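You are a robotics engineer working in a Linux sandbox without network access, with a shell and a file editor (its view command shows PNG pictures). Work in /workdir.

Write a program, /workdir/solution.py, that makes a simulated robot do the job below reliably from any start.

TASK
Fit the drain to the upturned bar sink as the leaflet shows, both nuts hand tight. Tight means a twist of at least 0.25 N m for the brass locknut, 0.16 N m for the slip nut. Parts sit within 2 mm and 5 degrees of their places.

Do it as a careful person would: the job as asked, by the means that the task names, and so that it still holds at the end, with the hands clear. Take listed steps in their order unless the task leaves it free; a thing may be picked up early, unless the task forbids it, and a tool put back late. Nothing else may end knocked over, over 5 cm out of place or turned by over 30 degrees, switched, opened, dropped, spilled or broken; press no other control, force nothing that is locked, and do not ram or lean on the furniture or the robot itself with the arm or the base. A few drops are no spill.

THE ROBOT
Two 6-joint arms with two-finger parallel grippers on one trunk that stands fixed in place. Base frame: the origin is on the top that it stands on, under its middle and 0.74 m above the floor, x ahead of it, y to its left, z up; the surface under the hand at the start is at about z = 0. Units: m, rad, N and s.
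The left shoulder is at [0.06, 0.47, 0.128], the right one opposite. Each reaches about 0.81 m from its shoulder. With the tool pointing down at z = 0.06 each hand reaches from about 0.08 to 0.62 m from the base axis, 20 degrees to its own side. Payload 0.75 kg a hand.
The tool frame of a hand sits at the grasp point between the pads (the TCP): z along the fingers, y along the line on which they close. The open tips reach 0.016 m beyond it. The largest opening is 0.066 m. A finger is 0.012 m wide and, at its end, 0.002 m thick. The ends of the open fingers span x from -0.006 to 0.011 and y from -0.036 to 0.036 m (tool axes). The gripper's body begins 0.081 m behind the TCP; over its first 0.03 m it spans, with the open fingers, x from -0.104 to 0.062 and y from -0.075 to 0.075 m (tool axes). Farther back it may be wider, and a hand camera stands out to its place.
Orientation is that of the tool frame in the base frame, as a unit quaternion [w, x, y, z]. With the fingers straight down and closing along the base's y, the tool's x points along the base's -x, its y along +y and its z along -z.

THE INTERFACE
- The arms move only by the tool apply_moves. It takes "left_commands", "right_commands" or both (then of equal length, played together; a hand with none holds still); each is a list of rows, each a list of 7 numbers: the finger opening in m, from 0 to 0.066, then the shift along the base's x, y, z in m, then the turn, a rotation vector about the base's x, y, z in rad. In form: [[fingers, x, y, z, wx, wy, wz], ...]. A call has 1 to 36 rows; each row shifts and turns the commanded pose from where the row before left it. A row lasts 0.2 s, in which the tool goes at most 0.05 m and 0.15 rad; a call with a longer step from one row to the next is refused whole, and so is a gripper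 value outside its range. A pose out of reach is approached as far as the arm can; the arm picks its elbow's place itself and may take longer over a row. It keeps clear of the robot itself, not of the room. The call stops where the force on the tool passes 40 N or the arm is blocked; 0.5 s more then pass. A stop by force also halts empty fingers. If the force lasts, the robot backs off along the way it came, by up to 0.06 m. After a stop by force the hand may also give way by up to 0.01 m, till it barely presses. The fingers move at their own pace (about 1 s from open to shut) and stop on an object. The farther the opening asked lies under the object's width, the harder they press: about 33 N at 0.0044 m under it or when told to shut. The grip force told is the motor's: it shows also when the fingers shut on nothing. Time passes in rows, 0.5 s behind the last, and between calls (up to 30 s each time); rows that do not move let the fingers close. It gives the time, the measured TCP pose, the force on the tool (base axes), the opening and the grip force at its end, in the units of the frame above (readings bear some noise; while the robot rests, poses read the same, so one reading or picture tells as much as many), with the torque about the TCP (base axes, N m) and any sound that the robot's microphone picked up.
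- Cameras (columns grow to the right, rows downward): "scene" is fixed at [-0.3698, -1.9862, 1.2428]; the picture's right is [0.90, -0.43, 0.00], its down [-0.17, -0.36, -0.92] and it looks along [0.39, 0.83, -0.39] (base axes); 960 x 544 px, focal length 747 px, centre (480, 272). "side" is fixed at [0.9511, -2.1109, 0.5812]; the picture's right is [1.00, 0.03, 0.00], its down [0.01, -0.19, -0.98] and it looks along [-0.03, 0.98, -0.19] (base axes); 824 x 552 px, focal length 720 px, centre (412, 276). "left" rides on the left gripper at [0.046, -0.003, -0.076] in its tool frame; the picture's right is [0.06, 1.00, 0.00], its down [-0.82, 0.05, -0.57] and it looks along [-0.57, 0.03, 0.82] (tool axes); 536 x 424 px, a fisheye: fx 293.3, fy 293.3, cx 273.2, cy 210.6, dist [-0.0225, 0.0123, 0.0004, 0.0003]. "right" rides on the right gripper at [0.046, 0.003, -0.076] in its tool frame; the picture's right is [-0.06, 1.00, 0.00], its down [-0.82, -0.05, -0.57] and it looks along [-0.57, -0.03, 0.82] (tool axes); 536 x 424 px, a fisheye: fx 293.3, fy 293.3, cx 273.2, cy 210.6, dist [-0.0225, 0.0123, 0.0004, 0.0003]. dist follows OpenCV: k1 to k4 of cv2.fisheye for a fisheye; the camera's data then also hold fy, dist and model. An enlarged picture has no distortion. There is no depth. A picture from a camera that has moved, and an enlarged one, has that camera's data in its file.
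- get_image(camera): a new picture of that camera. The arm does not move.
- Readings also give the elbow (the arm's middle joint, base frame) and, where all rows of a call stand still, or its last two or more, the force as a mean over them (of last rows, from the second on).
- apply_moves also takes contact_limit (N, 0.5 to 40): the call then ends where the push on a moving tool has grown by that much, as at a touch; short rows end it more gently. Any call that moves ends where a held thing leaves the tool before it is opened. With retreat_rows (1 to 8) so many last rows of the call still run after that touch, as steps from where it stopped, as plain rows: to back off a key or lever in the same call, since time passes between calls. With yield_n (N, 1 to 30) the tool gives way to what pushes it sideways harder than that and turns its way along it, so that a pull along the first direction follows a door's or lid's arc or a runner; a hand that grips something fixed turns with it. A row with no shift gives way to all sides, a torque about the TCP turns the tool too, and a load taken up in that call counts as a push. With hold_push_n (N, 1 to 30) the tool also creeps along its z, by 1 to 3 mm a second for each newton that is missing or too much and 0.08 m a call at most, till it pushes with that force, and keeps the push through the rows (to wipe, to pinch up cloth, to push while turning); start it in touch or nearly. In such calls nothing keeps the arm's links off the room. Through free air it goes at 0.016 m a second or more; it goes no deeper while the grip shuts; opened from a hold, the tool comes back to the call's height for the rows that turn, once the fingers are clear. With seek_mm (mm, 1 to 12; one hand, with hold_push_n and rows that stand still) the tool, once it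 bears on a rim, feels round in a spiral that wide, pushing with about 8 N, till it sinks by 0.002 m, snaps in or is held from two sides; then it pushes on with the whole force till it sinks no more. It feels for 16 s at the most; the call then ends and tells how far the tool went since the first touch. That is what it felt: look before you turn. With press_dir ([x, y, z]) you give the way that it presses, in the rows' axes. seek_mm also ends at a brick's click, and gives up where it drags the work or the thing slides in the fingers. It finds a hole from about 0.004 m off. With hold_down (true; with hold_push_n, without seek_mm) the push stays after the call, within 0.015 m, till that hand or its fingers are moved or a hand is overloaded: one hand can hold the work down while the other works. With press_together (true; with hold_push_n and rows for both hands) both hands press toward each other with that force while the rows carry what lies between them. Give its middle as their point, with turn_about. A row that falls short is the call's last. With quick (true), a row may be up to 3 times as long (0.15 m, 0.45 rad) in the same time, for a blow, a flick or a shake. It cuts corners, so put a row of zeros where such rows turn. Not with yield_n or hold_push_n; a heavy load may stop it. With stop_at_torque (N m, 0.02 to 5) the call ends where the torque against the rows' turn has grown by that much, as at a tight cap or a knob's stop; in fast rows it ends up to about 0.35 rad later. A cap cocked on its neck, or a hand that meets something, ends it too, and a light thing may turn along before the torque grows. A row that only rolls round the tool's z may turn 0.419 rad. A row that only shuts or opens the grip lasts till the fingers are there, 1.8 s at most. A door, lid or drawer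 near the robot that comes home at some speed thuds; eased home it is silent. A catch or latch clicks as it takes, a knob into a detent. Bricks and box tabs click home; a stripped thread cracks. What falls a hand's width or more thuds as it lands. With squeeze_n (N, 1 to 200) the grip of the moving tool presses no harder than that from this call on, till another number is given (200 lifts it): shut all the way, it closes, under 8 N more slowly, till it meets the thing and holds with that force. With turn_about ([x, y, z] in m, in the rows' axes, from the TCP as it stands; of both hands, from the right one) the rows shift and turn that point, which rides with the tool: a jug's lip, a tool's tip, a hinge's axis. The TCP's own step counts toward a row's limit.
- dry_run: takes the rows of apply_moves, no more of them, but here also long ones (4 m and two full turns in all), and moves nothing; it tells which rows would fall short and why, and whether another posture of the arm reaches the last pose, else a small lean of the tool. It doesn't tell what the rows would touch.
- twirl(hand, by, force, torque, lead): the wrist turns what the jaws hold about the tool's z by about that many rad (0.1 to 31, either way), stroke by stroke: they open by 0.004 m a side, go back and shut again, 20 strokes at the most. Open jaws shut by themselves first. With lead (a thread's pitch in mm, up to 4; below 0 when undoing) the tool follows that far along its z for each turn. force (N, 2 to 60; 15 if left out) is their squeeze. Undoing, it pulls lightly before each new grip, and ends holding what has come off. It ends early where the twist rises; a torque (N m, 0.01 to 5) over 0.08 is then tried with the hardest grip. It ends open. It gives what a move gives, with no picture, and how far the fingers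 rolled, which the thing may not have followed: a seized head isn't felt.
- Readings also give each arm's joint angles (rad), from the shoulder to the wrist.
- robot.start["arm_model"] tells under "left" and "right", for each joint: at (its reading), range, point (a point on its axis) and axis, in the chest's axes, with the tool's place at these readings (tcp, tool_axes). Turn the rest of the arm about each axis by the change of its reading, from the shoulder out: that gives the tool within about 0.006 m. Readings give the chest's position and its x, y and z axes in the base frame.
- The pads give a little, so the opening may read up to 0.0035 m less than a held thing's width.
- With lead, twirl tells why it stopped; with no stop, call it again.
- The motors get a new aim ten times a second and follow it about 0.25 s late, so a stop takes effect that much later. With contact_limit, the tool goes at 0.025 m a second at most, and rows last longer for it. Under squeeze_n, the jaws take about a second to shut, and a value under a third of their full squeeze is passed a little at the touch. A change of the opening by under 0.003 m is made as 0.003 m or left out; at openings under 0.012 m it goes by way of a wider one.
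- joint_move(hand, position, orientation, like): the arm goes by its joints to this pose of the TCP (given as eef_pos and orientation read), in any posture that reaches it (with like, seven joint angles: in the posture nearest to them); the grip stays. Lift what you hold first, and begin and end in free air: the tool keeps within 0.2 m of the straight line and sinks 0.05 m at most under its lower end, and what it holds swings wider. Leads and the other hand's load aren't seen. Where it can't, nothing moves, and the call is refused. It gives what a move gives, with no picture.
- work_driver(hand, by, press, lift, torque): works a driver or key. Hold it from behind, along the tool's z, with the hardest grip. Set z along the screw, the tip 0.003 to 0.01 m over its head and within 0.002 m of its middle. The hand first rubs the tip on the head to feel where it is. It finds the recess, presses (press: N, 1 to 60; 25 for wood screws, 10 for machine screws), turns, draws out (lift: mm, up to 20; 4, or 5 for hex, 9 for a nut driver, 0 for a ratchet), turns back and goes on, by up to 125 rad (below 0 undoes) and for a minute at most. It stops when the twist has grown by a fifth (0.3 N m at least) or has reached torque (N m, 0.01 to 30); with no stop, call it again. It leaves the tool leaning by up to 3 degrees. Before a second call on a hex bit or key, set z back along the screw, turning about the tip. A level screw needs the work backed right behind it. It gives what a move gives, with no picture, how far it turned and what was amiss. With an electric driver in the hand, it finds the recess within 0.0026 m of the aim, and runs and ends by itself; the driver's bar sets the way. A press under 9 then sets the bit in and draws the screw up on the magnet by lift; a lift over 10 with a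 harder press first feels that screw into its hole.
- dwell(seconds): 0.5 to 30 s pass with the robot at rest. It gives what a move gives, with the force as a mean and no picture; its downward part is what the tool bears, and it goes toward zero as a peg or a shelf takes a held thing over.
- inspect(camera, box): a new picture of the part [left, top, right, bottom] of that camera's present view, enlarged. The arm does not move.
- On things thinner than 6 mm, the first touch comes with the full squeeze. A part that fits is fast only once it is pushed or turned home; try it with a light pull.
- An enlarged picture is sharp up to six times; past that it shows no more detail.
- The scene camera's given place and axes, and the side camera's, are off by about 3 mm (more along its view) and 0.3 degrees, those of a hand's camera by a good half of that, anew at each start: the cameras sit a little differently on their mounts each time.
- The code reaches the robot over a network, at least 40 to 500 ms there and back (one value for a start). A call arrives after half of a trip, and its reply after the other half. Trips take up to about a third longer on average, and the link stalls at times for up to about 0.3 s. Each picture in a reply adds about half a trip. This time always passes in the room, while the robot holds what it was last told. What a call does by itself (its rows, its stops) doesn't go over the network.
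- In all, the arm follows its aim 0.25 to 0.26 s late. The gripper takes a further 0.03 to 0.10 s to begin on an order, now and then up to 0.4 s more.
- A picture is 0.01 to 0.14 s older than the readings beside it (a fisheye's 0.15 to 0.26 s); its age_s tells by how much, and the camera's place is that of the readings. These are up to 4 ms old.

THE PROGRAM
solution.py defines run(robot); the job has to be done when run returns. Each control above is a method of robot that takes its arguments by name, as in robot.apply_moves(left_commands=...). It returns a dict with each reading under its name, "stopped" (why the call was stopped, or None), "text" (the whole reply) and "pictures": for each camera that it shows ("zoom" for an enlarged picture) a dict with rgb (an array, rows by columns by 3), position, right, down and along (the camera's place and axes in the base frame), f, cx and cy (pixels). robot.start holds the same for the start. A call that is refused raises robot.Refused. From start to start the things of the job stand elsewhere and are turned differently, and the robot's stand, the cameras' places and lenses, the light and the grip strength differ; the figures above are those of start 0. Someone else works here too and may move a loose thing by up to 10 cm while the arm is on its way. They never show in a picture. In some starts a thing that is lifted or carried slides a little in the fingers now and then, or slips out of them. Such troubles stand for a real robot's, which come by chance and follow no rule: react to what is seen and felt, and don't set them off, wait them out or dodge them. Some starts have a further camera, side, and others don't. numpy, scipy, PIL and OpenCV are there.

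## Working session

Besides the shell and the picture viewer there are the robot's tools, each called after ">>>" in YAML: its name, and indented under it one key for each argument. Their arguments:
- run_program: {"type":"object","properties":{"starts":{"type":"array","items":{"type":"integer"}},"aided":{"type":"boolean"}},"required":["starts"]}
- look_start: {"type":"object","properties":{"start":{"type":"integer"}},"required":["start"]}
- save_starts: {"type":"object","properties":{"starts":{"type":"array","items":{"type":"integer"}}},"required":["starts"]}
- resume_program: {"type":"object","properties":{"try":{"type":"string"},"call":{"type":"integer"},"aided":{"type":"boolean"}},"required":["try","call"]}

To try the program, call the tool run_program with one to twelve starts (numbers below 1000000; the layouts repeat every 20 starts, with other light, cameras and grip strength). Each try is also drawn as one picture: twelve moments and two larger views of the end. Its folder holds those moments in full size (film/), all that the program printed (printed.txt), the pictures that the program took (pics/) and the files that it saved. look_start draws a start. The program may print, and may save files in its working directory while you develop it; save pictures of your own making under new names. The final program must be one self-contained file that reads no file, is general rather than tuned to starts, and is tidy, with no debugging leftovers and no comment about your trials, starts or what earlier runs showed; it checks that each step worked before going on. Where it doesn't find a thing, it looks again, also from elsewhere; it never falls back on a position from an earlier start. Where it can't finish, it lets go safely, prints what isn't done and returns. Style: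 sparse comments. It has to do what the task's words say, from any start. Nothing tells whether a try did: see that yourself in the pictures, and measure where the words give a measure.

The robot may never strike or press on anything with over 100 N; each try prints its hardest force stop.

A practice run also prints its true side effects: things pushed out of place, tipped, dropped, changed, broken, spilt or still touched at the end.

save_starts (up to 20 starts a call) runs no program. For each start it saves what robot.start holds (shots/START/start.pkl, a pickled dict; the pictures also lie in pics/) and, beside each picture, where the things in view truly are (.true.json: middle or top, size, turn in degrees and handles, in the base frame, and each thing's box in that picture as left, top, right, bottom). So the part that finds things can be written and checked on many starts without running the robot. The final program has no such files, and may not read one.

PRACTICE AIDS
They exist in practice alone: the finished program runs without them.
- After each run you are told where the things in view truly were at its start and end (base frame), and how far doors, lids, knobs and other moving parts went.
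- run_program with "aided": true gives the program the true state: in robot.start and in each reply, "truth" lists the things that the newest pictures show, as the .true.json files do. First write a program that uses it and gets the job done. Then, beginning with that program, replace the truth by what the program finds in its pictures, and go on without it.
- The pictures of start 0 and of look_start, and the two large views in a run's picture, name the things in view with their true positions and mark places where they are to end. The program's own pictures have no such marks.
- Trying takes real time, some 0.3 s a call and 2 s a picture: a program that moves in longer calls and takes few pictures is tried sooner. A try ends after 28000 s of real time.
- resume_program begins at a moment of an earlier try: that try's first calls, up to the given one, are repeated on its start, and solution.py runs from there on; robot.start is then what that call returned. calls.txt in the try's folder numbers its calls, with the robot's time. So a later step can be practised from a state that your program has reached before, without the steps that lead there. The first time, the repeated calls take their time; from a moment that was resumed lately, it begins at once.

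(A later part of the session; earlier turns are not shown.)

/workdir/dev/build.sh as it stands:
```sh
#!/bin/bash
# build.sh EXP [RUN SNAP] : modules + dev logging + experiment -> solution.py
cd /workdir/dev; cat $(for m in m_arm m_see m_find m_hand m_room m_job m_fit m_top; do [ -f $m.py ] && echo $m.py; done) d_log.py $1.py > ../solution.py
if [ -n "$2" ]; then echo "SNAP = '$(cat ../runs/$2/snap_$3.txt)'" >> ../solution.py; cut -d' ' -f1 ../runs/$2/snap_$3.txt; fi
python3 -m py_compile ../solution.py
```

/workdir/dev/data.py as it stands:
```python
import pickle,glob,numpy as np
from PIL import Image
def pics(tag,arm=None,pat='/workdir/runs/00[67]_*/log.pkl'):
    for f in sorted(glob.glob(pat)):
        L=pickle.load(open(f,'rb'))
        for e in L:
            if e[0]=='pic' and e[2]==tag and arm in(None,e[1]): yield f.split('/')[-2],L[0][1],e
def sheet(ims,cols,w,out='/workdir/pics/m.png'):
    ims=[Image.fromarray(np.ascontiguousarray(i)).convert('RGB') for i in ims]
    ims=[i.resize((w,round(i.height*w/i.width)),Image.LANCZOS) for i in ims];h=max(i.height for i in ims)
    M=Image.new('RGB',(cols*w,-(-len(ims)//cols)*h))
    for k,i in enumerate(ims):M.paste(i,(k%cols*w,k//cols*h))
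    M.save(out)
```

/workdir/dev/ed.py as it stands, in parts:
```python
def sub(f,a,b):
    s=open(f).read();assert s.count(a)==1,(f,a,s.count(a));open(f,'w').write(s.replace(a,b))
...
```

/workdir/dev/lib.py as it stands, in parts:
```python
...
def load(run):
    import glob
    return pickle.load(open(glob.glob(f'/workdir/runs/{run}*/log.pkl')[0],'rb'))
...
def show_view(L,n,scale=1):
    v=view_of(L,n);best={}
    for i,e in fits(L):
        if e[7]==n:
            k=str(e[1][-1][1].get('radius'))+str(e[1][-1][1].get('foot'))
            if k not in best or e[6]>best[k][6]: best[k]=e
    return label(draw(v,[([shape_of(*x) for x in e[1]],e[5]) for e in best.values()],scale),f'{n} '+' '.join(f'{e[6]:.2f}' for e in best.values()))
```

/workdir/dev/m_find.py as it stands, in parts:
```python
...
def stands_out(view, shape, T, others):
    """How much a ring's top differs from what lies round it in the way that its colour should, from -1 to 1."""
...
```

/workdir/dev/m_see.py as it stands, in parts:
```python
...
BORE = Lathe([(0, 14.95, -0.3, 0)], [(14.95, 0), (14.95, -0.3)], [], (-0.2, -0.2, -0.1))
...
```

```bash
cd /workdir/dev; cat m_fit.py m_top.py
```

```text
class Handling(Bench):
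    """Picking parts up and bringing them onto the drain."""

    def stance(self, hand, T, hold, rise, part=None):
        """The cost and the yaw of the best way to hold a part at T; with the part named, the fingers need room too."""
        best, own = (np.inf, 0.0), [part.name] if part else []
        for by in sorted(np.arange(-3, 3.1, 0.2), key=abs):
            cost, yaw = 0.08 * abs(by), hand.bearing(T[:3, 3]) + by
            if cost >= best[0]:
                break
            G = grip(T, hold, yaw)
            q = hand.posture(G)
            if q is None or hand.posture(shifted(G, T[:3, 2] * rise)) is None:
                continue
            cost += 0.5 * (max(0, 0.025 - self.room.clearance(hand, q, BODY, own)) / 0.017) ** 2
            if part:
                fingers = apply(G, finger_points(part.opening))
                cost += 0.5 * (max(0, 0.006 - self.room.distance(fingers, own + ["table", "board"]).min()) / 0.005) ** 2
                cost += 30 * max(0, 0.002 - self.room.distance(fingers, own).min())
            best = min(best, (cost, yaw))
        return best

    def plan(self, part, T, goal, hands):
        """The cheapest way to take a part from T to a goal: cost, hand, hold and yaw."""
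        best = (np.inf, None, None, 0.0)
        for lean, hand in product(np.arange(0, 1.01, 0.1), hands):
            cost, hold = lean + 4 * max(0, lean - part.lean), part.hold(lean)
            if cost < best[0]:
                cost += self.stance(hand, goal, hold, 0.04)[0]
            if cost < best[0]:
                here, yaw = self.stance(hand, T, hold, part.dip + 0.03, part)
                if cost + here < best[0]:
                    best = (cost + here, hand, hold, yaw)
        return best

    def free_spots(self, part):
        """Places on the board where the part could stand, those nearest to the left arm first."""
        P = apply(self.board, grid(range(-40, 101, 20), range(-60, 61, 20), [8]))
        P = P[self.room.distance(P, [part.name, "board", "table"]) > part.shape.radius + 0.012]
        P = P[np.argsort(np.linalg.norm(P - self.left.shoulder, axis=1))]
        return [upright([x, y, self.board[2, 3] - part.shape.foot]) for x, y, _ in P]

    def goal(self, part):
        return lifted(self.sink, (self.tailpiece.rests[0] if part is self.slip_nut else 0) - part.lead[2])

    def fetch(self, part):
        """Gets a part into a hand that can fit it; where neither reaches both, the right hands it on by the board."""
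        best = self.plan(part, part.pose, self.goal(part), (self.left, self.right))
        note("plan", part.name, best[0], best[1] and best[1].name, best[1] and np.degrees(np.arccos(-best[2][2, 2])), np.degrees(best[3]))
        if best[0] > part.lean + 0.3:
            onward = [(self.plan(part, T, self.goal(part), [self.left])[0], T) for T in self.free_spots(part)[:12]]
            cost, spot = min(onward, key=lambda way: way[0], default=(np.inf, None))
            first = self.plan(part, part.pose, spot, [self.right]) if cost < np.inf else (np.inf,)
            note("relay", cost, first[0], None if spot is None else spot[:3, 3] * 1e3)
            if 0.15 + cost + first[0] < best[0]:
                self.pick(part, *first[1:])
                self.set_down(spot)
                best = self.plan(part, part.pose, self.goal(part), (self.left, self.right))
        if best[1] is None:
            raise Failed(f"the {part.name} is out of reach")
        self.pick(part, *best[1:])

    def sight(self, part, across=0.003):
        T, support = self.refit(part, part.zoom(self.hand, part.pose), part.pose, across, 0.003)
        note("  sight", support, T[:3, 3] * 1e3, np.degrees(tilt(T)), "err", err(part, T), "F", self.hand.force)
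        if support < 0.42:
            self.mark(part, None)
            raise Failed(f"the {part.name} is not where it was")
        self.mark(part, T)
        return T

    def descend(self, goal, axis, touch=9.0):
        """Down to a pose in short steps, or until the tool bears on something."""
        hand = self.hand
        free = min(hand.force[2], 6.0)
        for _ in range(12):
            left = (hand.pose[:3, 3] - goal[:3, 3]) @ axis
            if left < 0.0008 or hand.force[2] > free + touch:
                break
            hand.line(shifted(goal, axis * max(0, left - max(0.004, left / 3))), step=0.003)
        note("  down", twist(hand.pose, goal)[:3] * 1e3, hand.force)

    def pick(self, part, hand, hold, yaw):
        self.use(hand).fingers(part.opening)
        T = part.pose
        self.travel(grip(lifted(T, part.dip + 0.03), hold, yaw))
        self.mark(part, fit(hand.look(), [part.shape], T, spread(0.006, 0.004, 0.02), self.around(part))[0])
        for height in (part.dip + 0.015, part.dip + 0.005, part.dip / 2)[:3 if part.dip > 0.02 else 2]:
            hand.line(grip(lifted(self.sight(part), height), hold, yaw), step=0.006)
        T = self.sight(part, 0.002)
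        self.descend(grip(T, hold, yaw), T[:3, 2])
        T = self.sight(part, 0.002)
        off = twist(hand.pose, grip(T, hold, yaw))[:3]
        note("  off", off @ hand.pose[:3, :3] * 1e3, off * 1e3)
        down = off @ T[:3, 2] < -0.0015 and hand.force[2] < 10
        if down or np.linalg.norm(np.cross(off, T[:3, 2])) > 0.002:
            hand.nudge(off if down else off - T[:3, 2] * (off @ T[:3, 2]), hold[:3, 3])
        hand.fingers(0.0, part.squeeze)
        if abs(hand.width - part.width) > 0.004:
            note("  width", hand.width * 1e3)
            hand.fingers(part.opening)
            raise Failed(f"the fingers missed the {part.name}")
        self.held, self.hold = part, hold_of(hand.pose, T)
        self.mark(part, None)
        hand.line(shifted(hand.pose, T[:3, 2] * 0.035), step=0.008)
        self.see_held()

    def see_held(self, view=None, others=()):
        """Where the part sits in the fingers now."""
        part, hand = self.held, self.hand
        if hand.width < part.width * 0.4:
            raise Failed(f"the {part.name} has slipped out")
        close = view is not None
        view = view or part.zoom(hand, hand.pose @ self.hold)
        guess = hand.pose @ self.hold
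        T, support = fit(view, [part.shape], guess, spread(0.001, 0.001, 0.02) if close else spread(0.002, 0.003, 0.05), others)
        if support < 0.55:
            U, share = fit(view, [part.shape], guess, spread(0.003, part.dip / 4 + 0.002, 0.15), others)
            if share > support + 0.05:
                T, support = U, share
        if not close: note("  held", support, hold_of(hand.pose, T)[:3, 3] * 1e3, np.degrees(np.arcsin(hold_of(hand.pose, T)[:2, 2])), hand.width * 1e3)
        self.part_support = support
        if support < 0.33:
            raise Failed(f"the {part.name} is not to be seen in the fingers")
        self.hold = hold_of(hand.pose, T)

    def let_go(self):
        part, hand = self.held, self.hand
        self.mark(part, hand.pose @ self.hold)
        self.held = None
        hand.fingers(0.016 if part.wall else part.opening)
        self.withdraw()

    def set_down(self, spot):
        yaw = self.stance(self.hand, spot, self.hold, 0.03, self.held)[1]
        self.travel(grip(lifted(spot, 0.03), self.hold, yaw))
        self.hand.line(grip(lifted(spot, 0.012), self.hold, yaw), step=0.005)
        self.descend(grip(spot, self.hold, yaw), UP, 6.0)
        self.let_go()

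    def lead(self):
        """The point that goes first, in the tool's frame."""
        return apply(self.hold, self.held.lead) if self.held else 0.016 * UP

    def compare(self):
        """The leading point in the frame of what it goes onto, both from one picture."""
        hand = self.hand
        if self.held is self.slip_nut:
            view = hand.look(apply(hand.pose @ self.hold, -0.02 * UP), 0.05)
            self.see_held(view, [(TAILPIECE, self.target)])
            self.target, support = fit(view, [TAILPIECE], self.target, spread(0.002, 0.002, 0.015), self.around(self.tailpiece))
        else:
            view = hand.look(apply(self.target, -0.01 * UP), 0.06 if self.held else 0.075)
            if self.held:
                self.see_held(view, [(SHANK, self.target)])
            self.target, support = self.fit_sink(view, self.target, spread(0.002, 0.0012, 0.01, 0.012))
        E = inverse(self.target) @ hand.pose
        note("  rel", apply(E, self.lead()) * 1e3, np.degrees((E @ self.hold if self.held else E)[:2, 2]), self.part_support if self.held else '', support, "H", self.lead() * 1e3, "S", self.target[:3, 3] * 1e3, deg(self.target[:3, :3])[:2], "F", hand.force)
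        if support < 0.3:
            raise Failed("the drain is not to be seen")
        return apply(E, self.lead())

    def nudge(self, by):
        self.hand.nudge(self.target[:3, :3] @ by, self.lead())
        return self.compare()

    def lower(self, aim, tolerance, play=0.0025):
        """Guides the leading point down to a place in the target's frame; it sinks only while it is near that line."""
        at, stuck = self.compare(), 0
        for _ in range(20):
            off = aim - at
            aside = np.hypot(*off[:2])
            if aside < tolerance and -0.0012 < off[2] < 0.004:
                return at
            if aside > 0.015 or stuck == 3:
                break
            if off[2] < 0.004:
                off[2] = np.clip(0.8 * off[2], -0.006, 0) if aside < play else 0
            last, at = at, self.nudge(off * min(1, 0.007 / np.linalg.norm(off)))
            if off[2] < -0.0025:
                stuck = stuck + 1 if at[2] > last[2] - 0.0007 else 0
        raise Failed(f"the {self.hand.name} hand does not get down to its place")

    def insert(self, lead_in, depth):
        """Into a close fit: the part is tipped, its low edge goes in first, and that draws the rest to the middle."""
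        for _ in range(5):
            at = self.lower(0.0022 * lead_in + 0.003 * UP, 0.0008, 0.002)
            at = self.nudge(-0.0008 * lead_in - 0.0015 * UP - at)
            for _ in range(8):
                if at[2] < 0.001 - depth:
                    break
                last, at = at, self.nudge(np.r_[-0.5 * at[:2], max(-0.003 if at[2] > -0.004 else -0.005, -depth - at[2])])
                if at[2] > last[2] - 0.0005:
                    break
            note("  IN?", at * 1e3)
            if at[2] < -0.004:
                return
            self.nudge(0.0022 * lead_in + 0.007 * UP - at)
        raise Failed(f"the {self.held.name} does not go in")

    def put(self, part):
        hand, goal = self.hand, self.goal(part)
        cost, yaw = self.stance(hand, goal, self.hold, 0.04)
        if cost > 2:
            raise Failed(f"the {part.name} sits badly in the fingers")
        side = turn(UP * yaw)[:, 1]
        tipped = turn(np.cross(UP, side) * part.tip)

        def over(target, height):
            R = tipped @ target[:3, :3]
            return grip(frame(R, apply(target, UP * height) - R @ part.lead), self.hold, yaw)

        self.travel(over(lifted(goal, part.lead[2]), 0.04))
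        self.see_held()
        if part is self.slip_nut:
            self.target = fit(hand.look(), [TAILPIECE], self.tailpiece.pose, spread(0.004, 0.003, 0.03), self.around(self.tailpiece))[0]
        else:
            self.target = self.find_sink()
        self.compare()
        hand.line(over(self.target, 0.028 if part is self.slip_nut else 0.02), step=0.004)
        snapshot(self, part.name[:4] + "_over")
        side = side @ self.target[:3, :3]
        if part is self.gasket:
            tips = apply(inverse(self.hold), grid((-2.3, 8.3), [0], [16]))[:, 2].min()
            self.lower(0.0005 * side + UP * max(0.002, 0.004 + part.shape.foot - tips), 0.0007)
        elif part is self.tailpiece:
            self.insert(-side, 0.007)
        elif part is self.slip_nut:
            self.insert(side, 0.014)
        else:
            self.lower(-0.013 * UP, 0.0007)
        snapshot(self, part.name[:4] + "_down")
        self.let_go()
        self.mark(part, None)


class Job(Handling):
    """The steps of the leaflet."""

    def on_drain(self, part):
        """How a part sits on the drain, in the sink's frame; None if it isn't seen there."""
        S = self.find_sink()
        guesses = [upright(UP * height) for height in part.rests]
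        if part in (self.gasket, self.washer):
            guesses += [frame(turn(way), -0.027 * UP) for way in circle(6) * 0.35]
        view = self.hand.look(apply(S, UP * (part.rests[0] + part.shape.foot / 2)), max(0.055, -0.65 * part.shape.foot))
        S = self.fit_sink(view, S, spread(0.001, 0.001, 0.005, 0.005))[0]
        others = [(SHANK, S)] + [(other.shape, lifted(S, height)) for other, height in self.stack.items()]
        fits = [fit(view, [part.shape], S @ E, spread(0.001, 0.003, 0.1 if tilt(E) else 0.04), others) for E in guesses]
        T, support = max(fits, key=lambda found: found[1])
        E = inverse(S) @ T
        note("  on drain", part.name, support, stands_out(view, part.shape, T, others), E[:3, 3] * 1e3, np.degrees(E[:2, 2]), np.array([f[1] for f in fits]) * 100, tr(part.name))
        support += 0.3 * stands_out(view, part.shape, T, others)
        return E if support > 0.52 and np.hypot(*E[:2, 3]) < 0.006 else None

    def settle(self, part):
        """Checks whether a part is on the drain, and helps it down where it has caught."""
        self.use(self.left if part.seat else self.hand).fingers(OPEN)
        for yaw in (0.0, 0.9, -0.9):
            self.face(apply(self.sink, UP * max(0, part.rests[0] / 2)), 0.11, yaw, 0.7 if self.tailpiece in self.stack else 0.55)
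            E = self.on_drain(part)
            if E is not None:
                break
        else:
            return False
        if part in (self.gasket, self.washer) and (tilt(E) > 0.1 or E[2, 3] > part.rests[0] + 0.004):
            self.unhang(E)
        else:
            self.stack[part] = E[2, 3] if part.seat else part.rests[0]
            self.mark_sink(self.sink)
            self.misses = 0
            snapshot(self, part.name[:4] + "_on")
        return True

    def come_over(self, yaw, opening, height):
        """The left hand upright over the drain, its fingertips on either side of it at a height."""
        hand = self.use(self.left)
        hand.fingers(opening)
        self.travel(hand.nearest(frame(pointing(yaw), apply(self.sink, 0.045 * UP)))[0])
        self.target = self.find_sink()
        for tips in (0.012, height):
            R = swing(UP, self.target[:3, 2]) @ pointing(yaw)
            hand.line(frame(R, apply(self.target, (tips + 0.016) * UP)), step=0.004)
            self.compare()

    def unhang(self, E):
        """Runs a fingertip down over the high side of a ring that has cocked on the shank."""
        way, facing = self.sink[:3, :3] @ E[:3, 2], self.left.bearing(self.sink[:3, 3])
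        self.come_over(facing + (np.arctan2(way[1], way[0]) - facing) % np.pi - np.pi / 2, 0.05, -0.003)
        at = self.lower(-0.01 * UP, 0.0007)
        for _ in range(10):
            if at[2] > -0.032 and self.hand.force[2] < 16:
                at = self.nudge(np.r_[-0.7 * at[:2], -0.004])
                note("    ring", tr("gasket"))
        self.hand.fingers(OPEN)
        self.withdraw()

    def see_nut(self, part):
        """Sights the drain and a nut on it, and notes how far down the nut has come."""
        view = self.hand.look(apply(self.target, UP * (self.stack[part] - 0.01)), 0.075)
        S, support = self.fit_sink(view, self.target, spread(0.002, 0.0015, 0.012, 0.015))
        others = [(SHANK, S)] + [(other.shape, lifted(S, z)) for other, z in self.stack.items() if other is not part]
        T, share = fit(view, [part.shape], lifted(S, self.stack[part] - 0.0005), spread(0.0007, 0.002, 0.01), others)
        E = inverse(S) @ T
        note("  nut", E[:3, 3] * 1e3, share, support, "S", S[:3, 3] * 1e3, "miss", (T[:3, 3] - apply(self.hand.pose, 0.016 * UP if part is self.locknut else part.hold(0.62)[:3, 3])) * 1e3, tr(part.name) and (tr(part.name)[1][1], TRUTH[part.name.split()[-1]]['yaw'], tr("sink")[0][:2]))
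        if min(support, share) < 0.3:
            raise Failed(f"the {part.name} is not to be seen on the drain")
        self.target, self.stack[part] = S, E[2, 3]
        return T[:3, 3]

    def clasp(self, part, squeeze):
        self.hand.fingers(0.0, squeeze)
        if abs(self.hand.width - part.width) > 0.005:
            raise Failed(f"the fingers missed the {part.name}")

    def twist_felt(self, part):
        """The steady torque with which a nut resists being screwed down."""
        self.hand.rows(np.zeros((3, 6)))
        note("   felt", self.hand.torque[2], self.hand.width * 1e3)
        if abs(self.hand.width - part.width) > 0.005:
            raise Failed(f"the fingers have slid off the {part.name}")
        return self.hand.torque[2]

    def tighten_locknut(self):
        """Rolls the locknut down from above, slowly enough to feel it meet its seat."""
        part, hand = self.locknut, self.left
        self.come_over(hand.bearing(self.sink[:3, 3]), OPEN, self.stack[part] + 0.006)
        for _ in range(12):
            hand.roll(hand.q[5] - 2.8)
            self.see_nut(part)
            self.lower(UP * (self.stack[part] - 0.008), 0.0012)
            self.clasp(part, 30)
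            with suppress(Stopped):
                for _ in range(3):
                    if self.twist_felt(part) < 0.25:
                        hand.roll(1.7, 0.05, stop_at_torque=0.3)
            if hand.reply["stopped"] or self.twist_felt(part) > 0.2:
                for _ in range(7):
                    if self.twist_felt(part) > 0.5:
                        return
                    hand.roll(0.025)
            hand.fingers(OPEN)
            self.lower(UP * (self.stack[part] - 0.008), 0.002)
        raise Failed("the locknut does not get tight")

    def tighten_slip_nut(self):
        """Swings the leaning hand round the tube. Swings with open fingers first learn the way and the idle torque."""
        part, hand = self.slip_nut, self.use(self.left)
        hold, facing = part.hold(part.lean), hand.bearing(self.sink[:3, 3])
        hand.fingers(OPEN)
        self.travel(lifted(grip(part.pose, hold, facing), -0.08))
        self.target = self.find_sink()
        for back in (0.04, 0.015, 0.0):
            hand.line(lifted(grip(lifted(self.target, self.stack[part]), hold, facing), -back), step=0.005)
            nut = self.see_nut(part)
        yaws = np.r_[np.linspace(-0.7, 1.4, 4), np.linspace(1.05, -1.4, 8)]
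        places, idle = np.tile(nut, (12, 1)), np.zeros(12)

        def go(*stops, further=0.0):
            hand.line(*[grip(upright(places[k]), hold, facing + yaws[k] - further) for k in stops], blind=True)

        def miss():
            return self.see_nut(part) - apply(hand.pose, hold[:3, 3])

        for first in (2, 0, 0):
            worst = 0.0
            for k in range(first, 12):
                go(k)
                idle[k], off = hand.torque[2], miss()
                places[k:] += off
                worst = max(worst, np.linalg.norm(off) * (k > 3))
            if worst < 0.002:
                break
        for _ in range(24):
            go(0, 1, 2, 3)
            for _ in range(4):
                off = miss()
                if np.linalg.norm(off * [1, 1, 0.6]) < 0.0013:
                    break
                places += off
                go(2, 3)
            self.clasp(part, 13)
            for k in range(4, 12):
                go(k)
                note("   swung", hand.torque[2] - idle[k], hand.force)
                if hand.torque[2] - idle[k] > 0.18 and self.stack[part] < part.seat + 0.004:
                    self.clasp(part, 28)
                    for further in np.arange(1, 7) * 0.03:
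                        if self.twist_felt(part) - idle[k] > 0.4:
                            return
                        go(k, further=further)
                    break
            hand.fingers(OPEN)
        raise Failed("the slip nut does not get tight")

    def tighten(self, part):
        if part is self.locknut:
            self.tighten_locknut()
        else:
            self.tighten_slip_nut()
        self.hand.fingers(OPEN)
        self.see_nut(part)
        self.withdraw()
        if abs(self.stack[part] - part.seat) > 0.0035:
            raise Failed(f"the {part.name} is tight, but not at its seat")
        self.tight.append(part)
        snapshot(self, part.name[:4] + "_tight")

    def undone(self):
        return [part for part in self.parts if part not in self.stack or part.seat and part not in self.tight]

    def step(self, part):
        if self.held and (self.held is not part or self.misses >= 2):
            self.put_back()
        elif self.held:
            self.put(part)
        elif part in self.stack:
            self.tighten(part)
        elif part.pose is not None:
            self.fetch(part)
        elif not self.unchecked(part) or not self.settle(part):
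            self.search(part)

    def put_back(self):
        spots = [T for T in self.free_spots(self.held) if self.stance(self.hand, T, self.hold, 0.03, self.held)[0] < 2]
        if not spots:
            raise Failed(f"there is no place to put the {self.held.name} down")
        self.set_down(spots[0])
        self.misses = 0

    def recover(self, part):
        """Gets the hand clear after a failed step, and drops what is no longer sure."""
        hand = self.hand
        if self.held and hand.width < 0.4 * self.held.width:
            self.held.last, self.held = hand.pose[:3, 3], None
        self.misses += self.held is not None
        if not self.held and hand.opening == 0:
            hand.fingers(OPEN)
        doubted = [part]
        if part is self.slip_nut and self.misses != 1 and np.linalg.norm((hand.pose - self.sink)[:2, 3]) < 0.06:
            doubted.append(self.tailpiece)
        for other in doubted:
            if self.stack.pop(other, None) is not None:
                self.mark(other, None)
        if hand.pose[2, 3] < 0.3:
            self.withdraw()

    def work(self):
        for _ in range(90):
            if not self.undone():
                return
            part = self.undone()[0]
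            try:
                if self.board is None:
                    self.prepare()
                    snapshot(self, "prep")
                self.step(part)
            except Failed as reason:
                print(f"Trying again: {reason}.")
                note("FAILED", reason)
                with suppress(Failed):
                    self.recover(part)

    def finish(self):
        for step in (self.put_back, self.let_go):
            if self.held:
                with suppress(Failed):
                    step()
        with suppress(Failed):
            self.park()
        for part in self.undone():
            print(f"Not done: the {part.name} is not {'tight' if part in self.stack else 'fitted'}.")
```

```bash
cd /workdir/dev; cat d_log.py full.py st.sh sv.py fp.py ed.py
```

```text
import pickle, time
np.set_printoptions(precision=1, suppress=True, linewidth=250)
LOG, TRUTH, TEXT, STATE = [], {}, [], dict(calls=0, t=0)
def truth_of(reply):
    return {t['name'].split()[-1]: t for t in reply.get('truth', [])}
def note(*a):
    TEXT.append(f"[{STATE['calls']} L{len(LOG)} {STATE['t']:.0f}s] " + ' '.join(f'{x:.2f}' if isinstance(x, float) else str(x) for x in a))
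class Spy:
    def __init__(self, robot):
        self.robot, self.start, self.Refused = robot, robot.start, robot.Refused
        TRUTH.update(truth_of(robot.start))
        for h in ('left', 'right'):
            if h not in self.start['pictures']:
                r = robot.get_image(camera=h); self.start['pictures'][h] = r['pictures'][h]; TRUTH.update(truth_of(r))
    def __getattr__(self, name):
        f = getattr(self.robot, name)
        def g(**k):
            r = f(**k)
            TRUTH.update(truth_of(r)); STATE['calls'] += 1; STATE['t'] = r.get('time_s', STATE['t'])
            LOG.append(('call', name, k, {a: b for a, b in r.items() if a not in ('pictures', 'truth')}))
            if r.get('stopped'): note('STOP', r['stopped'])
            return r
        return g
_fit = fit
def fit(view, shapes, guess, spread, others=(), fingers=True, search=True):
    T, s = _fit(view, shapes, guess, spread, others, fingers, search)
    LOG.append(('fit', [(type(x).__name__, vars(x)) for x in shapes], guess, list(spread), [(vars(x), P) for x, P in others], T, s, view.n))
    return T, s
_view = View.__init__
def _init(self, picture, tool, mount, width):
    _view(self, picture, tool, mount, width)
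    self.n = len(LOG)
    p = dict(picture); p['rgb'] = cv2.imencode('.jpg', picture['rgb'], [cv2.IMWRITE_JPEG_QUALITY, 97, cv2.IMWRITE_JPEG_SAMPLING_FACTOR, cv2.IMWRITE_JPEG_SAMPLING_FACTOR_444])[1]
    LOG.append(('view', p, tool.copy(), mount.copy(), width, dict(TRUTH)))
View.__init__ = _init
def deg(R): return np.degrees(turn_of(R))
def tr(name):
    t = TRUTH.get(name.split()[-1]); return t and (t['centre'], t['foot_top_z'], t['tilt'])
def err(part, T):
    t = TRUTH.get(part.name.split()[-1])
    return t and ((apply(T, UP * part.shape.foot / 2) - t['centre']) * 1e3, t['tilt'])
def main(job):
    def run(robot):
        t0 = time.time()
        try: job(Spy(robot))
        except Failed as e: print('FAILED', e)
        finally:
            pickle.dump(LOG, open('log.pkl', 'wb')); open('trace.txt', 'w').write('\n'.join(TEXT) + '\n')
            print('real', round(time.time() - t0), 'cpu', round(time.process_time()), 'pictures', sum(e[0] == 'view' for e in LOG))
    return run
import io, base64, zlib
class _P(pickle.Pickler):
    def persistent_id(self, o):
        if isinstance(o, Spy): return 'robot'
        if isinstance(o, (type, Lathe, Flat)):
            for k, v in list(globals().items()):
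                if v is o and k[0] != '_' and getattr(o, '__module__', '') == _P.__module__: return k
def snapshot(b, name):
    for h in (b.left, b.right):
        h.reply = {k: v for k, v in h.reply.items() if k not in ('pictures', 'truth', 'arm_model')}
        h.lens.rgb = h.lens.log = None
    f = io.BytesIO(); _P(f).dump((b, dict(TRUTH)))
    open(f'snap_{name}.txt', 'w').write(f"{STATE['calls']} " + base64.b64encode(zlib.compress(f.getvalue())).decode())
    note('SNAP', name, STATE['calls'])
def restore(robot):
    class U(pickle.Unpickler):
        def persistent_load(self, k): return robot if k == 'robot' else globals()[k]
    n, data = SNAP.split()
    b, t = U(io.BytesIO(zlib.decompress(base64.b64decode(data)))).load()
    for h in (b.left, b.right): h.__dict__.setdefault('goal', h.q)
    TRUTH.update({**t, **TRUTH}); STATE['calls'] += int(n)
    return b


def job(robot):
    b = restore(robot) if 'SNAP' in globals() else Job(robot)
    b.work(); b.finish()
    note('END', [tr(p.name) for p in b.parts], tr('sink'))
run = main(job)
#!/bin/bash
# st.sh RUN : short account of each start
cd /workdir/dev; python3 mv.py $1 4 | sed 's/\(bo\|le\)@[^]]*\] *//g' > /tmp/mv.txt
for r in ../runs/$1_*; do n=$(basename $r); grep -A2 -x $n /tmp/mv.txt | tr -s ' \n' ' '; echo; t=$r/trace.txt
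echo "   drain: $(grep 'on drain' $t | sed 's/slip nut/slip/' | awk '{printf "%s %s/%s%s ", substr($6,1,4),$7,$8,($NF=="0)"?"":"^" $NF)}')"
echo "   sinkmin $(grep '] sink' $t | awk '{print $5}' | sort -n | head -3 | tr '\n' ' ') ins $(grep -c 'IN?' $t) relay $(grep -c relay $t) lock $(grep -B6 'SNAP lock_tight' $t | grep felt | tail -2 | awk '{printf "%s ",$5}') slip $(grep -B6 'SNAP slip_tight' $t | grep felt | tail -2 | awk '{printf "%s ",$5}') fric $(grep -o 'friction \[.*' $t | head -1 | cut -c10-)"
grep -E "FAILED|STOP" $t | grep -v "torque grew" | cut -c1-120 | head -12 | sed 's/^/   /'; done
from lib import *
# sv.py RUN a:b | n ... [w=WIDTH] : views at or just before log index n (or all within a:b), with their fits
L=load(sys.argv[1]);V=[i for i,e in enumerate(L) if e[0]=='view'];idx=[];w=None;raw=False
for a in sys.argv[2:]:
    if a=='raw': raw=True
    elif a[:2]=='w=': w=int(a[2:])
    elif ':' in a: lo,hi=map(int,a.split(':'));idx+=[i for i in V if lo<=i<=hi]
    else: idx.append(max(i for i in V if i<=int(a)))
c=min(len(idx),4 if len(idx)<=12 else 5)
sheet([label(view_of(L,i).rgb,str(i)) if raw else show_view(L,i) for i in idx],c,w or min(450,1500//c))
from lib import *
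import re,glob
from multiprocessing import Pool
P=dict(gasket=(GASKET,(-0.0414,-0.0175)),washer=(WASHER,(-0.039,-0.019)),locknut=(LOCKNUT,(-0.017,-0.024,-0.009)),tailpiece=(TAILPIECE,(.1,)),slip=(SLIP_NUT,(.016,.01)))
N=list(P)
def test(v,S,k):
    shape,rests=P[N[k]];G=[upright(UP*h) for h in rests]
    if k<2: G+=[frame(turn(w),-.027*UP) for w in circle(6)*.35]
    others=[(SHANK,S)]+[(P[n][0],lifted(S,P[n][1][0] if n!='locknut' else -.025)) for n in N[:k]]
    T,s=max([fit(v,[shape],S@E,spread(.001,.003,.1 if tilt(E) else .04),others) for E in G],key=lambda f:f[1])
    return '%s %.2f/%.2f'%(N[k][:4],s,stands_out(v,shape,T,others))
def one(run):
    L=load(run);yes=[];no=[];last=None
    for l in open(f'/workdir/runs/{run}/trace.txt'):
        n=int(re.search(r' L(\d+)',l)[1]) if l[0]=='[' else 0
        if '] sink' in l and last is None and n>25 and 'None' not in l:
            last=1;no.append(test(view_of(L,L[n-1][7]),L[n-1][5],0))
        m=re.search(r'on drain (\w+)',l)
        if not m: continue
        k=N.index(m[1]);i=L[n-1][7];v=view_of(L,i);S=L[i+1][5]
        if len(yes)>8: break
        yes.append(test(v,S,k))
        if k<4 and l.strip().endswith(' 0)'): no.append(test(v,S,k+1))
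    return run,yes,no
if __name__=='__main__':
    for r,y,n in Pool(2).map(one,[r.split('/')[-1] for a in sys.argv[1:] for r in sorted(glob.glob(f'/workdir/runs/{a}*'))]):
        print(r,'YES',*y,'\n      NO',*n)
def sub(f,a,b):
    s=open(f).read();assert s.count(a)==1,(f,a,s.count(a));open(f,'w').write(s.replace(a,b))
def cut(f,a,b,new):
    s=open(f).read();i=s.index(a);j=s.index(b,i);open(f,'w').write(s[:i]+new+s[j:])
```

```bash
cd /workdir/runs; for s in 8 10; do echo == $s; grep -n -B14 -A22 "FAILED" 058_start$s/trace.txt | cut -c1-220 | head -60; done
```

```text
== 8
102-[164 L378 225s]   rel [ -0.2   0.2 -13.7] [-0.2 -1.6] 0.78 0.62 H [ 3.6 -0.1  9.7] S [253.2  82.8 150.4] [-0.7  0.8] F [ 4.5 12.8  1.2]
103-[164 L378 225s] SNAP wash_down 164
104-[170 L388 233s] sink 0.71 [253.2  81.7 151.5] [ 0.   0.2 -0.3]
105-[171 L399 233s]   on drain washer 0.62 1.00 [ -0.    0.5 -38.4] [0.3 1.1] [61.3 19.1 39.9 33.7 21.8 23.4 61.9 36.9] ([0.251, 0.089, 0.112], [0.11, 0.113], 0)
106-[171 L399 233s] SNAP wash_on 171
107-[171 L399 233s] plan locknut 1.27 right 34.38 -35.85
108-[171 L399 233s] relay 0.45 1.32 [ 270.7 -133.    23.8]
109-[175 L407 244s]   sight 0.69 [ 367.9 -272.    16.9] 17.14 err (array([-3.2, -9.7, -3.8]), 16) F [0.4 0.7 3.3]
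110-[177 L411 247s]   sight 0.64 [ 368.  -271.5   16.9] 17.33 err (array([-3.1, -9.2, -3.7]), 16) F [1.2 0.3 4.8]
111-[179 L420 249s]   sight 0.60 [ 368.  -271.3   16.9] 17.31 err (array([-3.2, -9. , -3.7]), 16) F [-0.3 -1.2  2.8]
112-[183 L424 255s]   down [-0.1 -0.7  0.7] [ 0.4 -0.5  3.5]
113-[184 L432 255s]   sight 0.60 [ 368.  -271.7   16.6] 17.34 err (array([-3.2, -9.3, -4. ]), 16) F [ 0.4 -0.5  3.5]
114-[184 L432 255s]   off [-0.7 -0.9 -1.1] [-0.3 -1.   1.2]
115-[186 L434 260s] STOP stopped in row 6 (right hand): the held thing left the tool; the commanded pose is now the measured one
116:[186 L434 260s] FAILED the right arm was stopped in row 6 (right hand): the held thing left the tool; the commanded pose is now the measured one
117-[192 L449 269s] spot locknut 0.54 0.73 0.83 [ 367.6 -275.7   14.9] 15.71 err (array([-3.4, -9.5, -4.7]), 16)
118-[192 L449 269s] plan locknut 1.14 right 34.38 -36.49
119-[192 L449 269s] relay 0.45 1.19 [ 270.7 -133.    23.8]
120-[196 L457 278s]   sight 0.68 [ 367.4 -276.2   16.7] 16.54 err (array([-3.7, -9.8, -3. ]), 16) F [2.1 0.3 3.8]
121-[198 L466 281s]   sight 0.62 [ 367.4 -276.1   16.6] 16.66 err (array([-3.7, -9.7, -3.1]), 16) F [-4.3 -3.2  1.5]
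122-[200 L470 283s]   sight 0.66 [ 366.8 -275.7   16.9] 15.66 err (array([-4.1, -9.4, -2.8]), 16) F [1.8 1.3 4.8]
123-[204 L474 289s]   down [ 0.2 -0.1  0.2] [1.7 0.9 4.9]
124-[205 L482 289s]   sight 0.61 [ 367.5 -276.1   16.5] 16.61 err (array([-3.5, -9.8, -3.1]), 16) F [1.7 0.9 4.9]
125-[205 L482 289s]   off [-1.3 -0.1  0.6] [ 1.1 -0.9 -0.1]
126-[208 L487 294s]   held 0.64 [ 1.4 -0.3  8. ] [-35.6  -0. ] 57.10
127-[210 L491 301s]   held 0.72 [ 1.8 -0.4  7.4] [-35.8  -0.2] 57.10
128-[212 L497 301s] sink 0.74 [253.2  81.6 151.3] [-0.3  0.3 -1. ]
129-[213 L501 301s]   rel [ 2.3  0.1 41. ] [1.  0.3] 0.72 0.69 H [ 8.7 -0.4 16.9] S [253.2  81.5 151.5] [-0.3  0.2] F [ -4.4 -10.7  -4.3]
130-[214 L502 305s] SNAP lock_over 214
131-[215 L506 305s]   rel [-0.7 -0.3 14.4] [-0.3 -0.1] 0.70 0.64 H [ 8.6 -0.4 17.2] S [254.1  82.7 151.2] [-0.6  0.4] F [ 6.1 14.1  1.8]
132-[217 L511 308s]   rel [-1.1 -0.5  9.9] [-0.3 -0.3] 0.72 0.70 H [ 8.5 -0.4 17.3] S [254.   82.5 151.1] [-0.5  0.5] F [ 5.4 13.   2.1]
133-[219 L516 310s]   rel [0.4 0.5 4.4] [-1.4 -0.7] 0.76 0.69 H [ 8.3 -0.3 17.6] S [253.8  82.7 150.7] [-0.5  0.6] F [ 5.5 11.9  1.2]
134-[221 L521 312s]   rel [-0.4 -0.  -3. ] [-0.9 -0.9] 0.69 0.73 H [ 8.  -0.2 18.2] S [253.2  82.9 150.5] [-0.4  0.4] F [ 5.1 13.   1.1]
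135-[223 L526 315s]   rel [ 0.5  0.7 -5.8] [-1.3 -1.6] 0.65 0.64 H [ 7.9 -0.2 18.4] S [252.8  82.7 150.4] [-0.5  0.3] F [ 4.6 11.7  1.2]
136-[225 L531 317s]   rel [  0.8   0.7 -12. ] [-0.9 -1.7] 0.73 0.68 H [ 7.6 -0.2 18.6] S [252.7  82.3 150.4] [ 0.2 -0.3] F [ 4.1 11.8  0.8]
137-[227 L536 319s]   rel [ -0.5   0.  -13.5] [-0.4 -1.6] 0.74 0.70 H [ 7.6 -0.2 18.7] S [252.7  82.2 150.3] [ 0.2 -0.3] F [ 4.4 12.2  0.2]
138-[227 L536 319s] SNAP lock_down 227
== 10
72-[117 L272 147s]   rel [ -0.5  -0.4 -15.3] [-0.6 -0.1] 0.69 0.70 H [ 3.2 -0.2  9.8] S [356.8  90.7 149.6] [-0.1 -0.2] F [ 3.9  7.2 -0.4]
73-[117 L272 147s] SNAP wash_down 117
74-[123 L282 154s] sink 0.81 [356.2  90.2 151.4] [-0.4 -0.1  0.4]
75-[124 L293 154s]   on drain washer 0.67 1.00 [  0.8   0.8 -39.1] [0.7 0.8] [67.1 12.8 40.  39.6 23.9 32.  46.1 49.3] ([0.352, 0.089, 0.112], [0.11, 0.113], 0)
76-[124 L293 154s] SNAP wash_on 124
77-[124 L293 154s] plan locknut 0.67 right 34.38 14.01
78-[128 L301 160s]   sight 0.67 [ 372.7 -121.5   24.2] 0.19 err (array([ 5.7,  0.5, -0.7]), 0) F [-0.9 -2.1  2.3]
79-[130 L305 162s]   sight 0.64 [ 373.  -121.5   24.2] 0.42 err (array([ 6. ,  0.5, -0.7]), 0) F [-0.2  0.9  2.9]
80-[132 L309 164s]   sight 0.67 [ 373.1 -121.5   24.3] 0.33 err (array([ 6. ,  0.5, -0.6]), 0) F [-0.4  0.5  3.3]
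81-[136 L313 169s]   down [0.1 1.2 0.7] [-0.9 -0.2  2.7]
82-[137 L316 169s]   sight 0.75 [ 372.5 -121.8   24.2] 0.05 err (array([ 5.5,  0.2, -0.7]), 0) F [-0.9 -0.2  2.7]
83-[137 L316 169s]   off [-0.3  0.9 -0.6] [-0.3  0.9  0.7]
84-[140 L321 172s]   held 0.76 [ 2.4 -0.1  7.5] [-33.6  -0.1] 57.10
85-[141 L322 176s] STOP stopped in row 6 (right hand): the held thing left the tool; the commanded pose is now the measured one
86:[141 L322 176s] FAILED the right arm was stopped in row 6 (right hand): the held thing left the tool; the commanded pose is now the measured one
87-[147 L332 183s] spot locknut 0.91 0.74 0.98 [ 384.3 -132.9   22.9] 0.19 err (array([ 6.3,  3.1, -2. ]), 0)
88-[147 L332 183s] plan locknut 0.68 right 34.38 11.74
89-[151 L340 189s]   sight 0.66 [ 383.8 -135.9   24.2] 0.15 err (array([ 5.8,  0.1, -0.7]), 0) F [0.8 1.  4. ]
90-[153 L344 191s]   sight 0.68 [ 383.9 -135.7   24.2] 0.15 err (array([ 5.9,  0.3, -0.7]), 0) F [-4.7 -5.5  1.6]
91-[155 L348 193s]   sight 0.68 [ 385.2 -136.3   22.6] 0.64 err (array([ 7.1, -0.3, -2.3]), 0) F [-1.  -0.2  2.7]
92-[160 L353 200s]   down [1.2 0.1 0.7] [0.6 1.2 5.2]
93-[161 L356 200s]   sight 0.64 [ 384.1 -136.    24.5] 0.55 err (array([ 6. ,  0. , -0.4]), 0) F [0.6 1.2 5.2]
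94-[161 L356 200s]   off [-1.   0.4 -2.2] [-0.4  0.3  2.4]
95-[164 L361 203s]   held 0.76 [ 0.6 -0.   6.5] [-33.5   0.3] 57.80
96-[166 L365 208s]   held 0.67 [ 0.6 -0.2  6.2] [-34.2   0.2] 57.80
97-[168 L371 208s] sink 0.78 [356.6  90.2 151.8] [-0.5 -0.1 -0.2]
98-[169 L375 208s]   rel [-0.   2.2 40.4] [ 1.4 -0.7] 0.71 0.67 H [ 7.3 -0.2 15.9] S [356.8  90.3 151.5] [-0.4 -0.2] F [ -6.5 -13.9  -6.3]
99-[170 L376 211s] SNAP lock_over 170
100-[171 L380 211s]   rel [-0.1  0.5 17.4] [0.4 0.2] 0.75 0.65 H [ 7.2 -0.2 16. ] S [356.7  90.9 150.6] [-0.5 -0.4] F [ 7.6 13.4  0.6]
101-[173 L385 213s]   rel [-1.5  0.  12.7] [-0.2  0.3] 0.74 0.70 H [ 7.2 -0.2 16. ] S [357.6  91.1 150.2] [-0.5  0.3] F [ 7.3 15.4  3. ]
102-[175 L390 215s]   rel [ 0.2 -0.2  7.5] [-0.8  0.5] 0.76 0.72 H [ 7.1 -0.2 16.1] S [357.3  91.1 149.7] [-0.5  0.3] F [ 8.3 14.7  3.3]
103-[177 L395 217s]   rel [-0.9  1.1  1.5] [-0.9  0.5] 0.78 0.79 H [ 6.7 -0.1 16.8] S [357.   90.7 149.7] [-0.4  0.3] F [ 6.1 12.5  2.1]
104-[179 L400 219s]   rel [-0.2  1.2 -2.5] [-1.3  0.3] 0.75 0.75 H [ 6.4 -0.  17.1] S [357.5  91.  150. ] [-0.4  0.2] F [ 6.4 13.5  1.8]
105-[181 L405 221s]   rel [ 0.8 -0.4 -9.3] [-1.3  0.5] 0.70 0.72 H [ 6.3 -0.  17.4] S [356.7  90.8 150.2] [-0.5 -0.1] F [ 7.2 13.   2.2]
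106-[183 L410 223s]   rel [ -0.9   0.4 -11.2] [-0.7  0.6] 0.73 0.70 H [ 6.2 -0.  17.5] S [356.9  90.5 149.8] [-0.1 -0.2] F [ 6.4 12.7  1.9]
107-[185 L415 224s]   rel [ -0.1   0.3 -12.9] [-1.   0.3] 0.70 0.71 H [ 6.1 -0.  17.5] S [356.4  90.7 150. ] [-0.1 -0.3] F [ 7.  13.4  1.1]
108-[185 L415 224s] SNAP lock_down 185
```

```bash
cd /workdir/dev; python3 fp.py 057 058 2>&1 | tail -20; nproc
```

```text
057_start1 YES gask 0.45/1.00 gask 0.65/0.77 wash 0.52/1.00 lock 0.75/0.79 tail 0.68/0.00 slip 0.77/0.71 
      NO gask 0.22/0.20 wash 0.27/0.23 wash 0.33/0.08 lock 0.34/0.29 tail 0.45/0.00 slip 0.29/-0.01
057_start2 YES gask 0.57/0.74 gask 0.41/0.52 gask 0.63/0.97 wash 0.58/1.00 lock 0.78/0.69 tail 0.71/0.00 slip 0.67/0.46 
      NO gask 0.25/0.30 wash 0.32/0.04 lock 0.23/0.48 tail 0.41/0.00 slip 0.26/0.06
057_start6 YES gask 0.70/0.82 gask 0.52/0.91 wash 0.53/1.00 lock 0.49/0.37 tail 0.58/0.00 slip 0.52/0.35 
      NO gask 0.23/0.33 wash 0.29/0.07 lock 0.42/0.42 tail 0.43/0.00 slip 0.22/-0.13
058_start10 YES gask 0.64/1.00 wash 0.65/1.00 lock 0.70/0.39 tail 0.71/0.00 slip 0.63/0.38 
      NO gask 0.25/0.41 wash 0.34/0.10 lock 0.25/0.53 tail 0.41/0.00 slip 0.25/0.12
058_start11 YES gask 0.69/0.97 wash 0.65/1.00 lock 0.84/0.63 tail 0.74/0.00 slip 0.57/0.43 
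      NO gask 0.24/0.14 wash 0.35/0.14 lock 0.22/0.53 tail 0.36/0.00 slip 0.27/0.13
058_start12 YES gask 0.69/0.99 wash 0.58/1.00 lock 0.75/0.64 tail 0.68/0.00 slip 0.58/0.40 
      NO gask 0.26/0.33 wash 0.36/0.15 lock 0.25/0.59 tail 0.42/0.00 slip 0.27/-0.00
058_start4 YES gask 0.67/1.00 wash 0.70/1.00 lock 0.78/0.68 tail 0.72/0.00 slip 0.64/0.51 
      NO gask 0.24/0.35 wash 0.35/0.12 lock 0.20/0.61 tail 0.45/0.00 slip 0.27/-0.04
058_start8 YES gask 0.64/0.60 gask 0.59/0.97 wash 0.63/1.00 lock 0.82/0.66 tail 0.61/0.00 slip 0.72/0.38 
      NO gask 0.20/0.11 wash 0.35/0.33 lock 0.27/0.46 tail 0.39/0.00 slip 0.26/0.09
058_start9 YES gask 0.59/0.99 wash 0.68/1.00 lock 0.73/0.61 tail 0.53/0.00 slip 0.63/0.43 
      NO gask 0.24/0.21 wash 0.34/0.19 lock 0.23/0.53 tail 0.34/0.00 slip 0.26/-0.18
2
```

```bash
cd /workdir/dev; grep -n "on drain tail" ../runs/058_start9/trace.txt ../runs/057_start6/trace.txt ../runs/058_start8/trace.txt | cut -c1-200; cat lib.py | head -60
```

```text
../runs/058_start9/trace.txt:179:[323 L670 517s]   on drain tailpiece 0.52 0.00 [ 1.5 -1.4 99.1] [ 0.1 -0.2] [52.2] ([0.253, 0.14, 0.197], [0.143, 0.251], 0)
../runs/057_start6/trace.txt:204:[368 L775 484s]   on drain tailpiece 0.57 0.00 [-0.3 -0.7 99.1] [-0.4  0.1] [57.4] ([0.3, 0.143, 0.197], [0.143, 0.251], 0)
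../runs/058_start8/trace.txt:219:[385 L823 628s]   on drain tailpiece 0.62 0.00 [-0.3  1.2 99.6] [-0.1  0. ] [61.7] ([0.251, 0.091, 0.197], [0.143, 0.251], 0)
import os,sys,time
for _m in ('m_arm','m_see','m_find','m_hand','m_room','m_job','m_fit','m_top'):
    _f=f'/workdir/dev/{_m}.py'
    if os.path.exists(_f): exec(compile(open(_f).read(),_f,'exec'))
from data import *
np.set_printoptions(precision=2,suppress=True,linewidth=200)
def mount_of(S,h):
    w,x,y,z=S[h+'_orientation'];p=S['pictures'][h]
    return inverse(frame(Rotation.from_quat([x,y,z,w]).as_matrix(),S[h+'_eef_pos']))@frame(turn(turn_of(np.array([p['right'],p['down'],p['along']]).T)),p['position'])
def draw(view,items,scale=1,fingers=True):
    im=cv2.resize(view.rgb,None,fx=scale,fy=scale,interpolation=cv2.INTER_CUBIC)
    for shapes,T in items:
        r=edge_profiles(view,shapes,T,(),3,fingers)
        if r is None: continue
        for u in r[2][1]: cv2.circle(im,(int((u[0]*scale-.5)*16),int((u[1]*scale-.5)*16)),14,(0,255,255),-1,cv2.LINE_AA,4)
    return im
def views(tag,arm=None):
    for name,S,e in pics(tag,arm):
        _,h,_,full,zoom,pose,width,truth=e
        M=mount_of(S,h);tool=camera_of(full)@inverse(M)
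        v=View(full,tool,M,width)
        T,s=fit(v,[finger_edges(width)],v.tool,[.002]*3+[0]*3,fingers=False)
        M=inverse(T)@v.pose
        yield name,View(full,tool,M,width),(View(zoom,tool,M,width) if zoom else None),truth
def rv(T): return np.degrees(turn_of(T[:3,:3]))
import pickle
def load(run):
    import glob
    return pickle.load(open(glob.glob(f'/workdir/runs/{run}*/log.pkl')[0],'rb'))
def view_of(L,n):
    e=L[n];p=dict(e[1]);p['rgb']=cv2.imdecode(p['rgb'],1);return View(p,e[2],e[3],e[4])
def shape_of(kind,d):
    x=object.__new__(globals()[kind]);x.__dict__.update(d);return x
def fits(L):
    return [(i,e) for i,e in enumerate(L) if e[0]=='fit']
def label(im,t):
    im=np.ascontiguousarray(im);cv2.putText(im,t,(5,28),0,.9,(0,0,0),4);cv2.putText(im,t,(5,28),0,.9,(255,0,255),2);return im
def show_view(L,n,scale=1):
    v=view_of(L,n);best={}
    for i,e in fits(L):
        if e[7]==n:
            k=str(e[1][-1][1].get('radius'))+str(e[1][-1][1].get('foot'))
            if k not in best or e[6]>best[k][6]: best[k]=e
    return label(draw(v,[([shape_of(*x) for x in e[1]],e[5]) for e in best.values()],scale),f'{n} '+' '.join(f'{e[6]:.2f}' for e in best.values()))
```

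```bash
cd /workdir/dev; python3 - <<'E'
from lib import *
ims=[]
for r,n in (('058_start9',670),('057_start6',775),('058_start8',823)):
    L=load(r);i=max(k for k,e in enumerate(L) if e[0]=='view' and k<=n)
    ims.append(show_view(L,i))
sheet(ims,3,500)
E
```

```text
(no output)
```

View /workdir/pics/m.png

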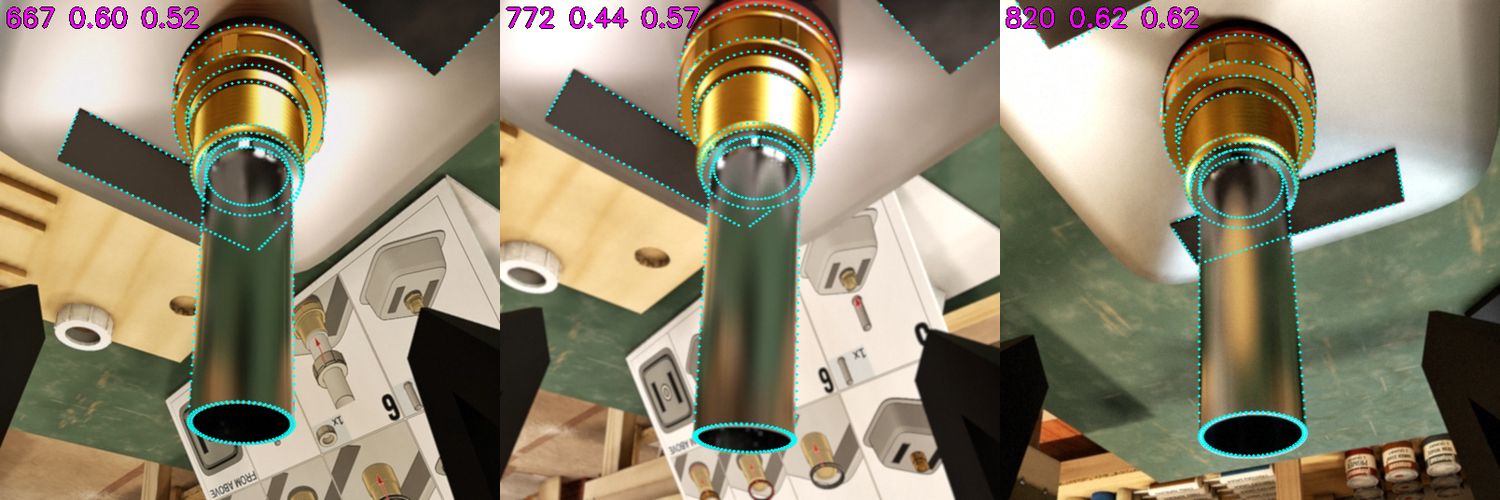

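```bash
cd /workdir/dev; sed -i 's/stands_out(v,shape,T,others))/stands_out(v,BORE if k==3 else shape,T,others))/' fp.py; python3 fp.py 051 057 058 2>&1 | grep -o -E "^0[0-9a-z_]*|NO|tail [0-9./-]*" | tr '\n' ' ' | sed 's/ 05/\n05/g'
```

```text
051_start1 tail 0.62/0.98 NO tail 0.50/0.00
051_start2 tail 0.67/0.99 NO tail 0.47/0.00
051_start3 tail 0.62/0.99 NO tail 0.39/0.00
051_start5 tail 0.70/0.99 NO tail 0.34/-0.08
051_start6 tail 0.70/0.98 NO tail 0.28/0.00 tail 0.38/-0.26
051_start7 tail 0.64/0.99 NO tail 0.37/0.00 tail 0.37/0.00
057_start1 tail 0.68/0.86 NO tail 0.45/0.00
057_start2 tail 0.71/0.93 NO tail 0.41/0.00
057_start6 tail 0.58/0.88 NO tail 0.43/0.00
058_start10 tail 0.71/0.99 NO tail 0.41/0.00
058_start11 tail 0.74/0.97 NO tail 0.36/0.00
058_start12 tail 0.68/0.99 NO tail 0.42/0.00
058_start4 tail 0.72/0.96 NO tail 0.45/0.00
058_start8 tail 0.61/1.00 NO tail 0.39/0.00
058_start9 tail 0.53/0.99 NO tail 0.34/0.00 
```

```bash
cd /workdir/dev; python3 - <<'E'
from ed import *
sub('m_top.py','''        support += 0.3 * stands_out(view, part.shape, T, others)
''','''        if part is self.tailpiece:
            support = (support + stands_out(view, BORE, T, others)) / 2
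        else:
            support += 0.3 * stands_out(view, part.shape, T, others)
''')
E
./build.sh full
```

```text
(no output)
```

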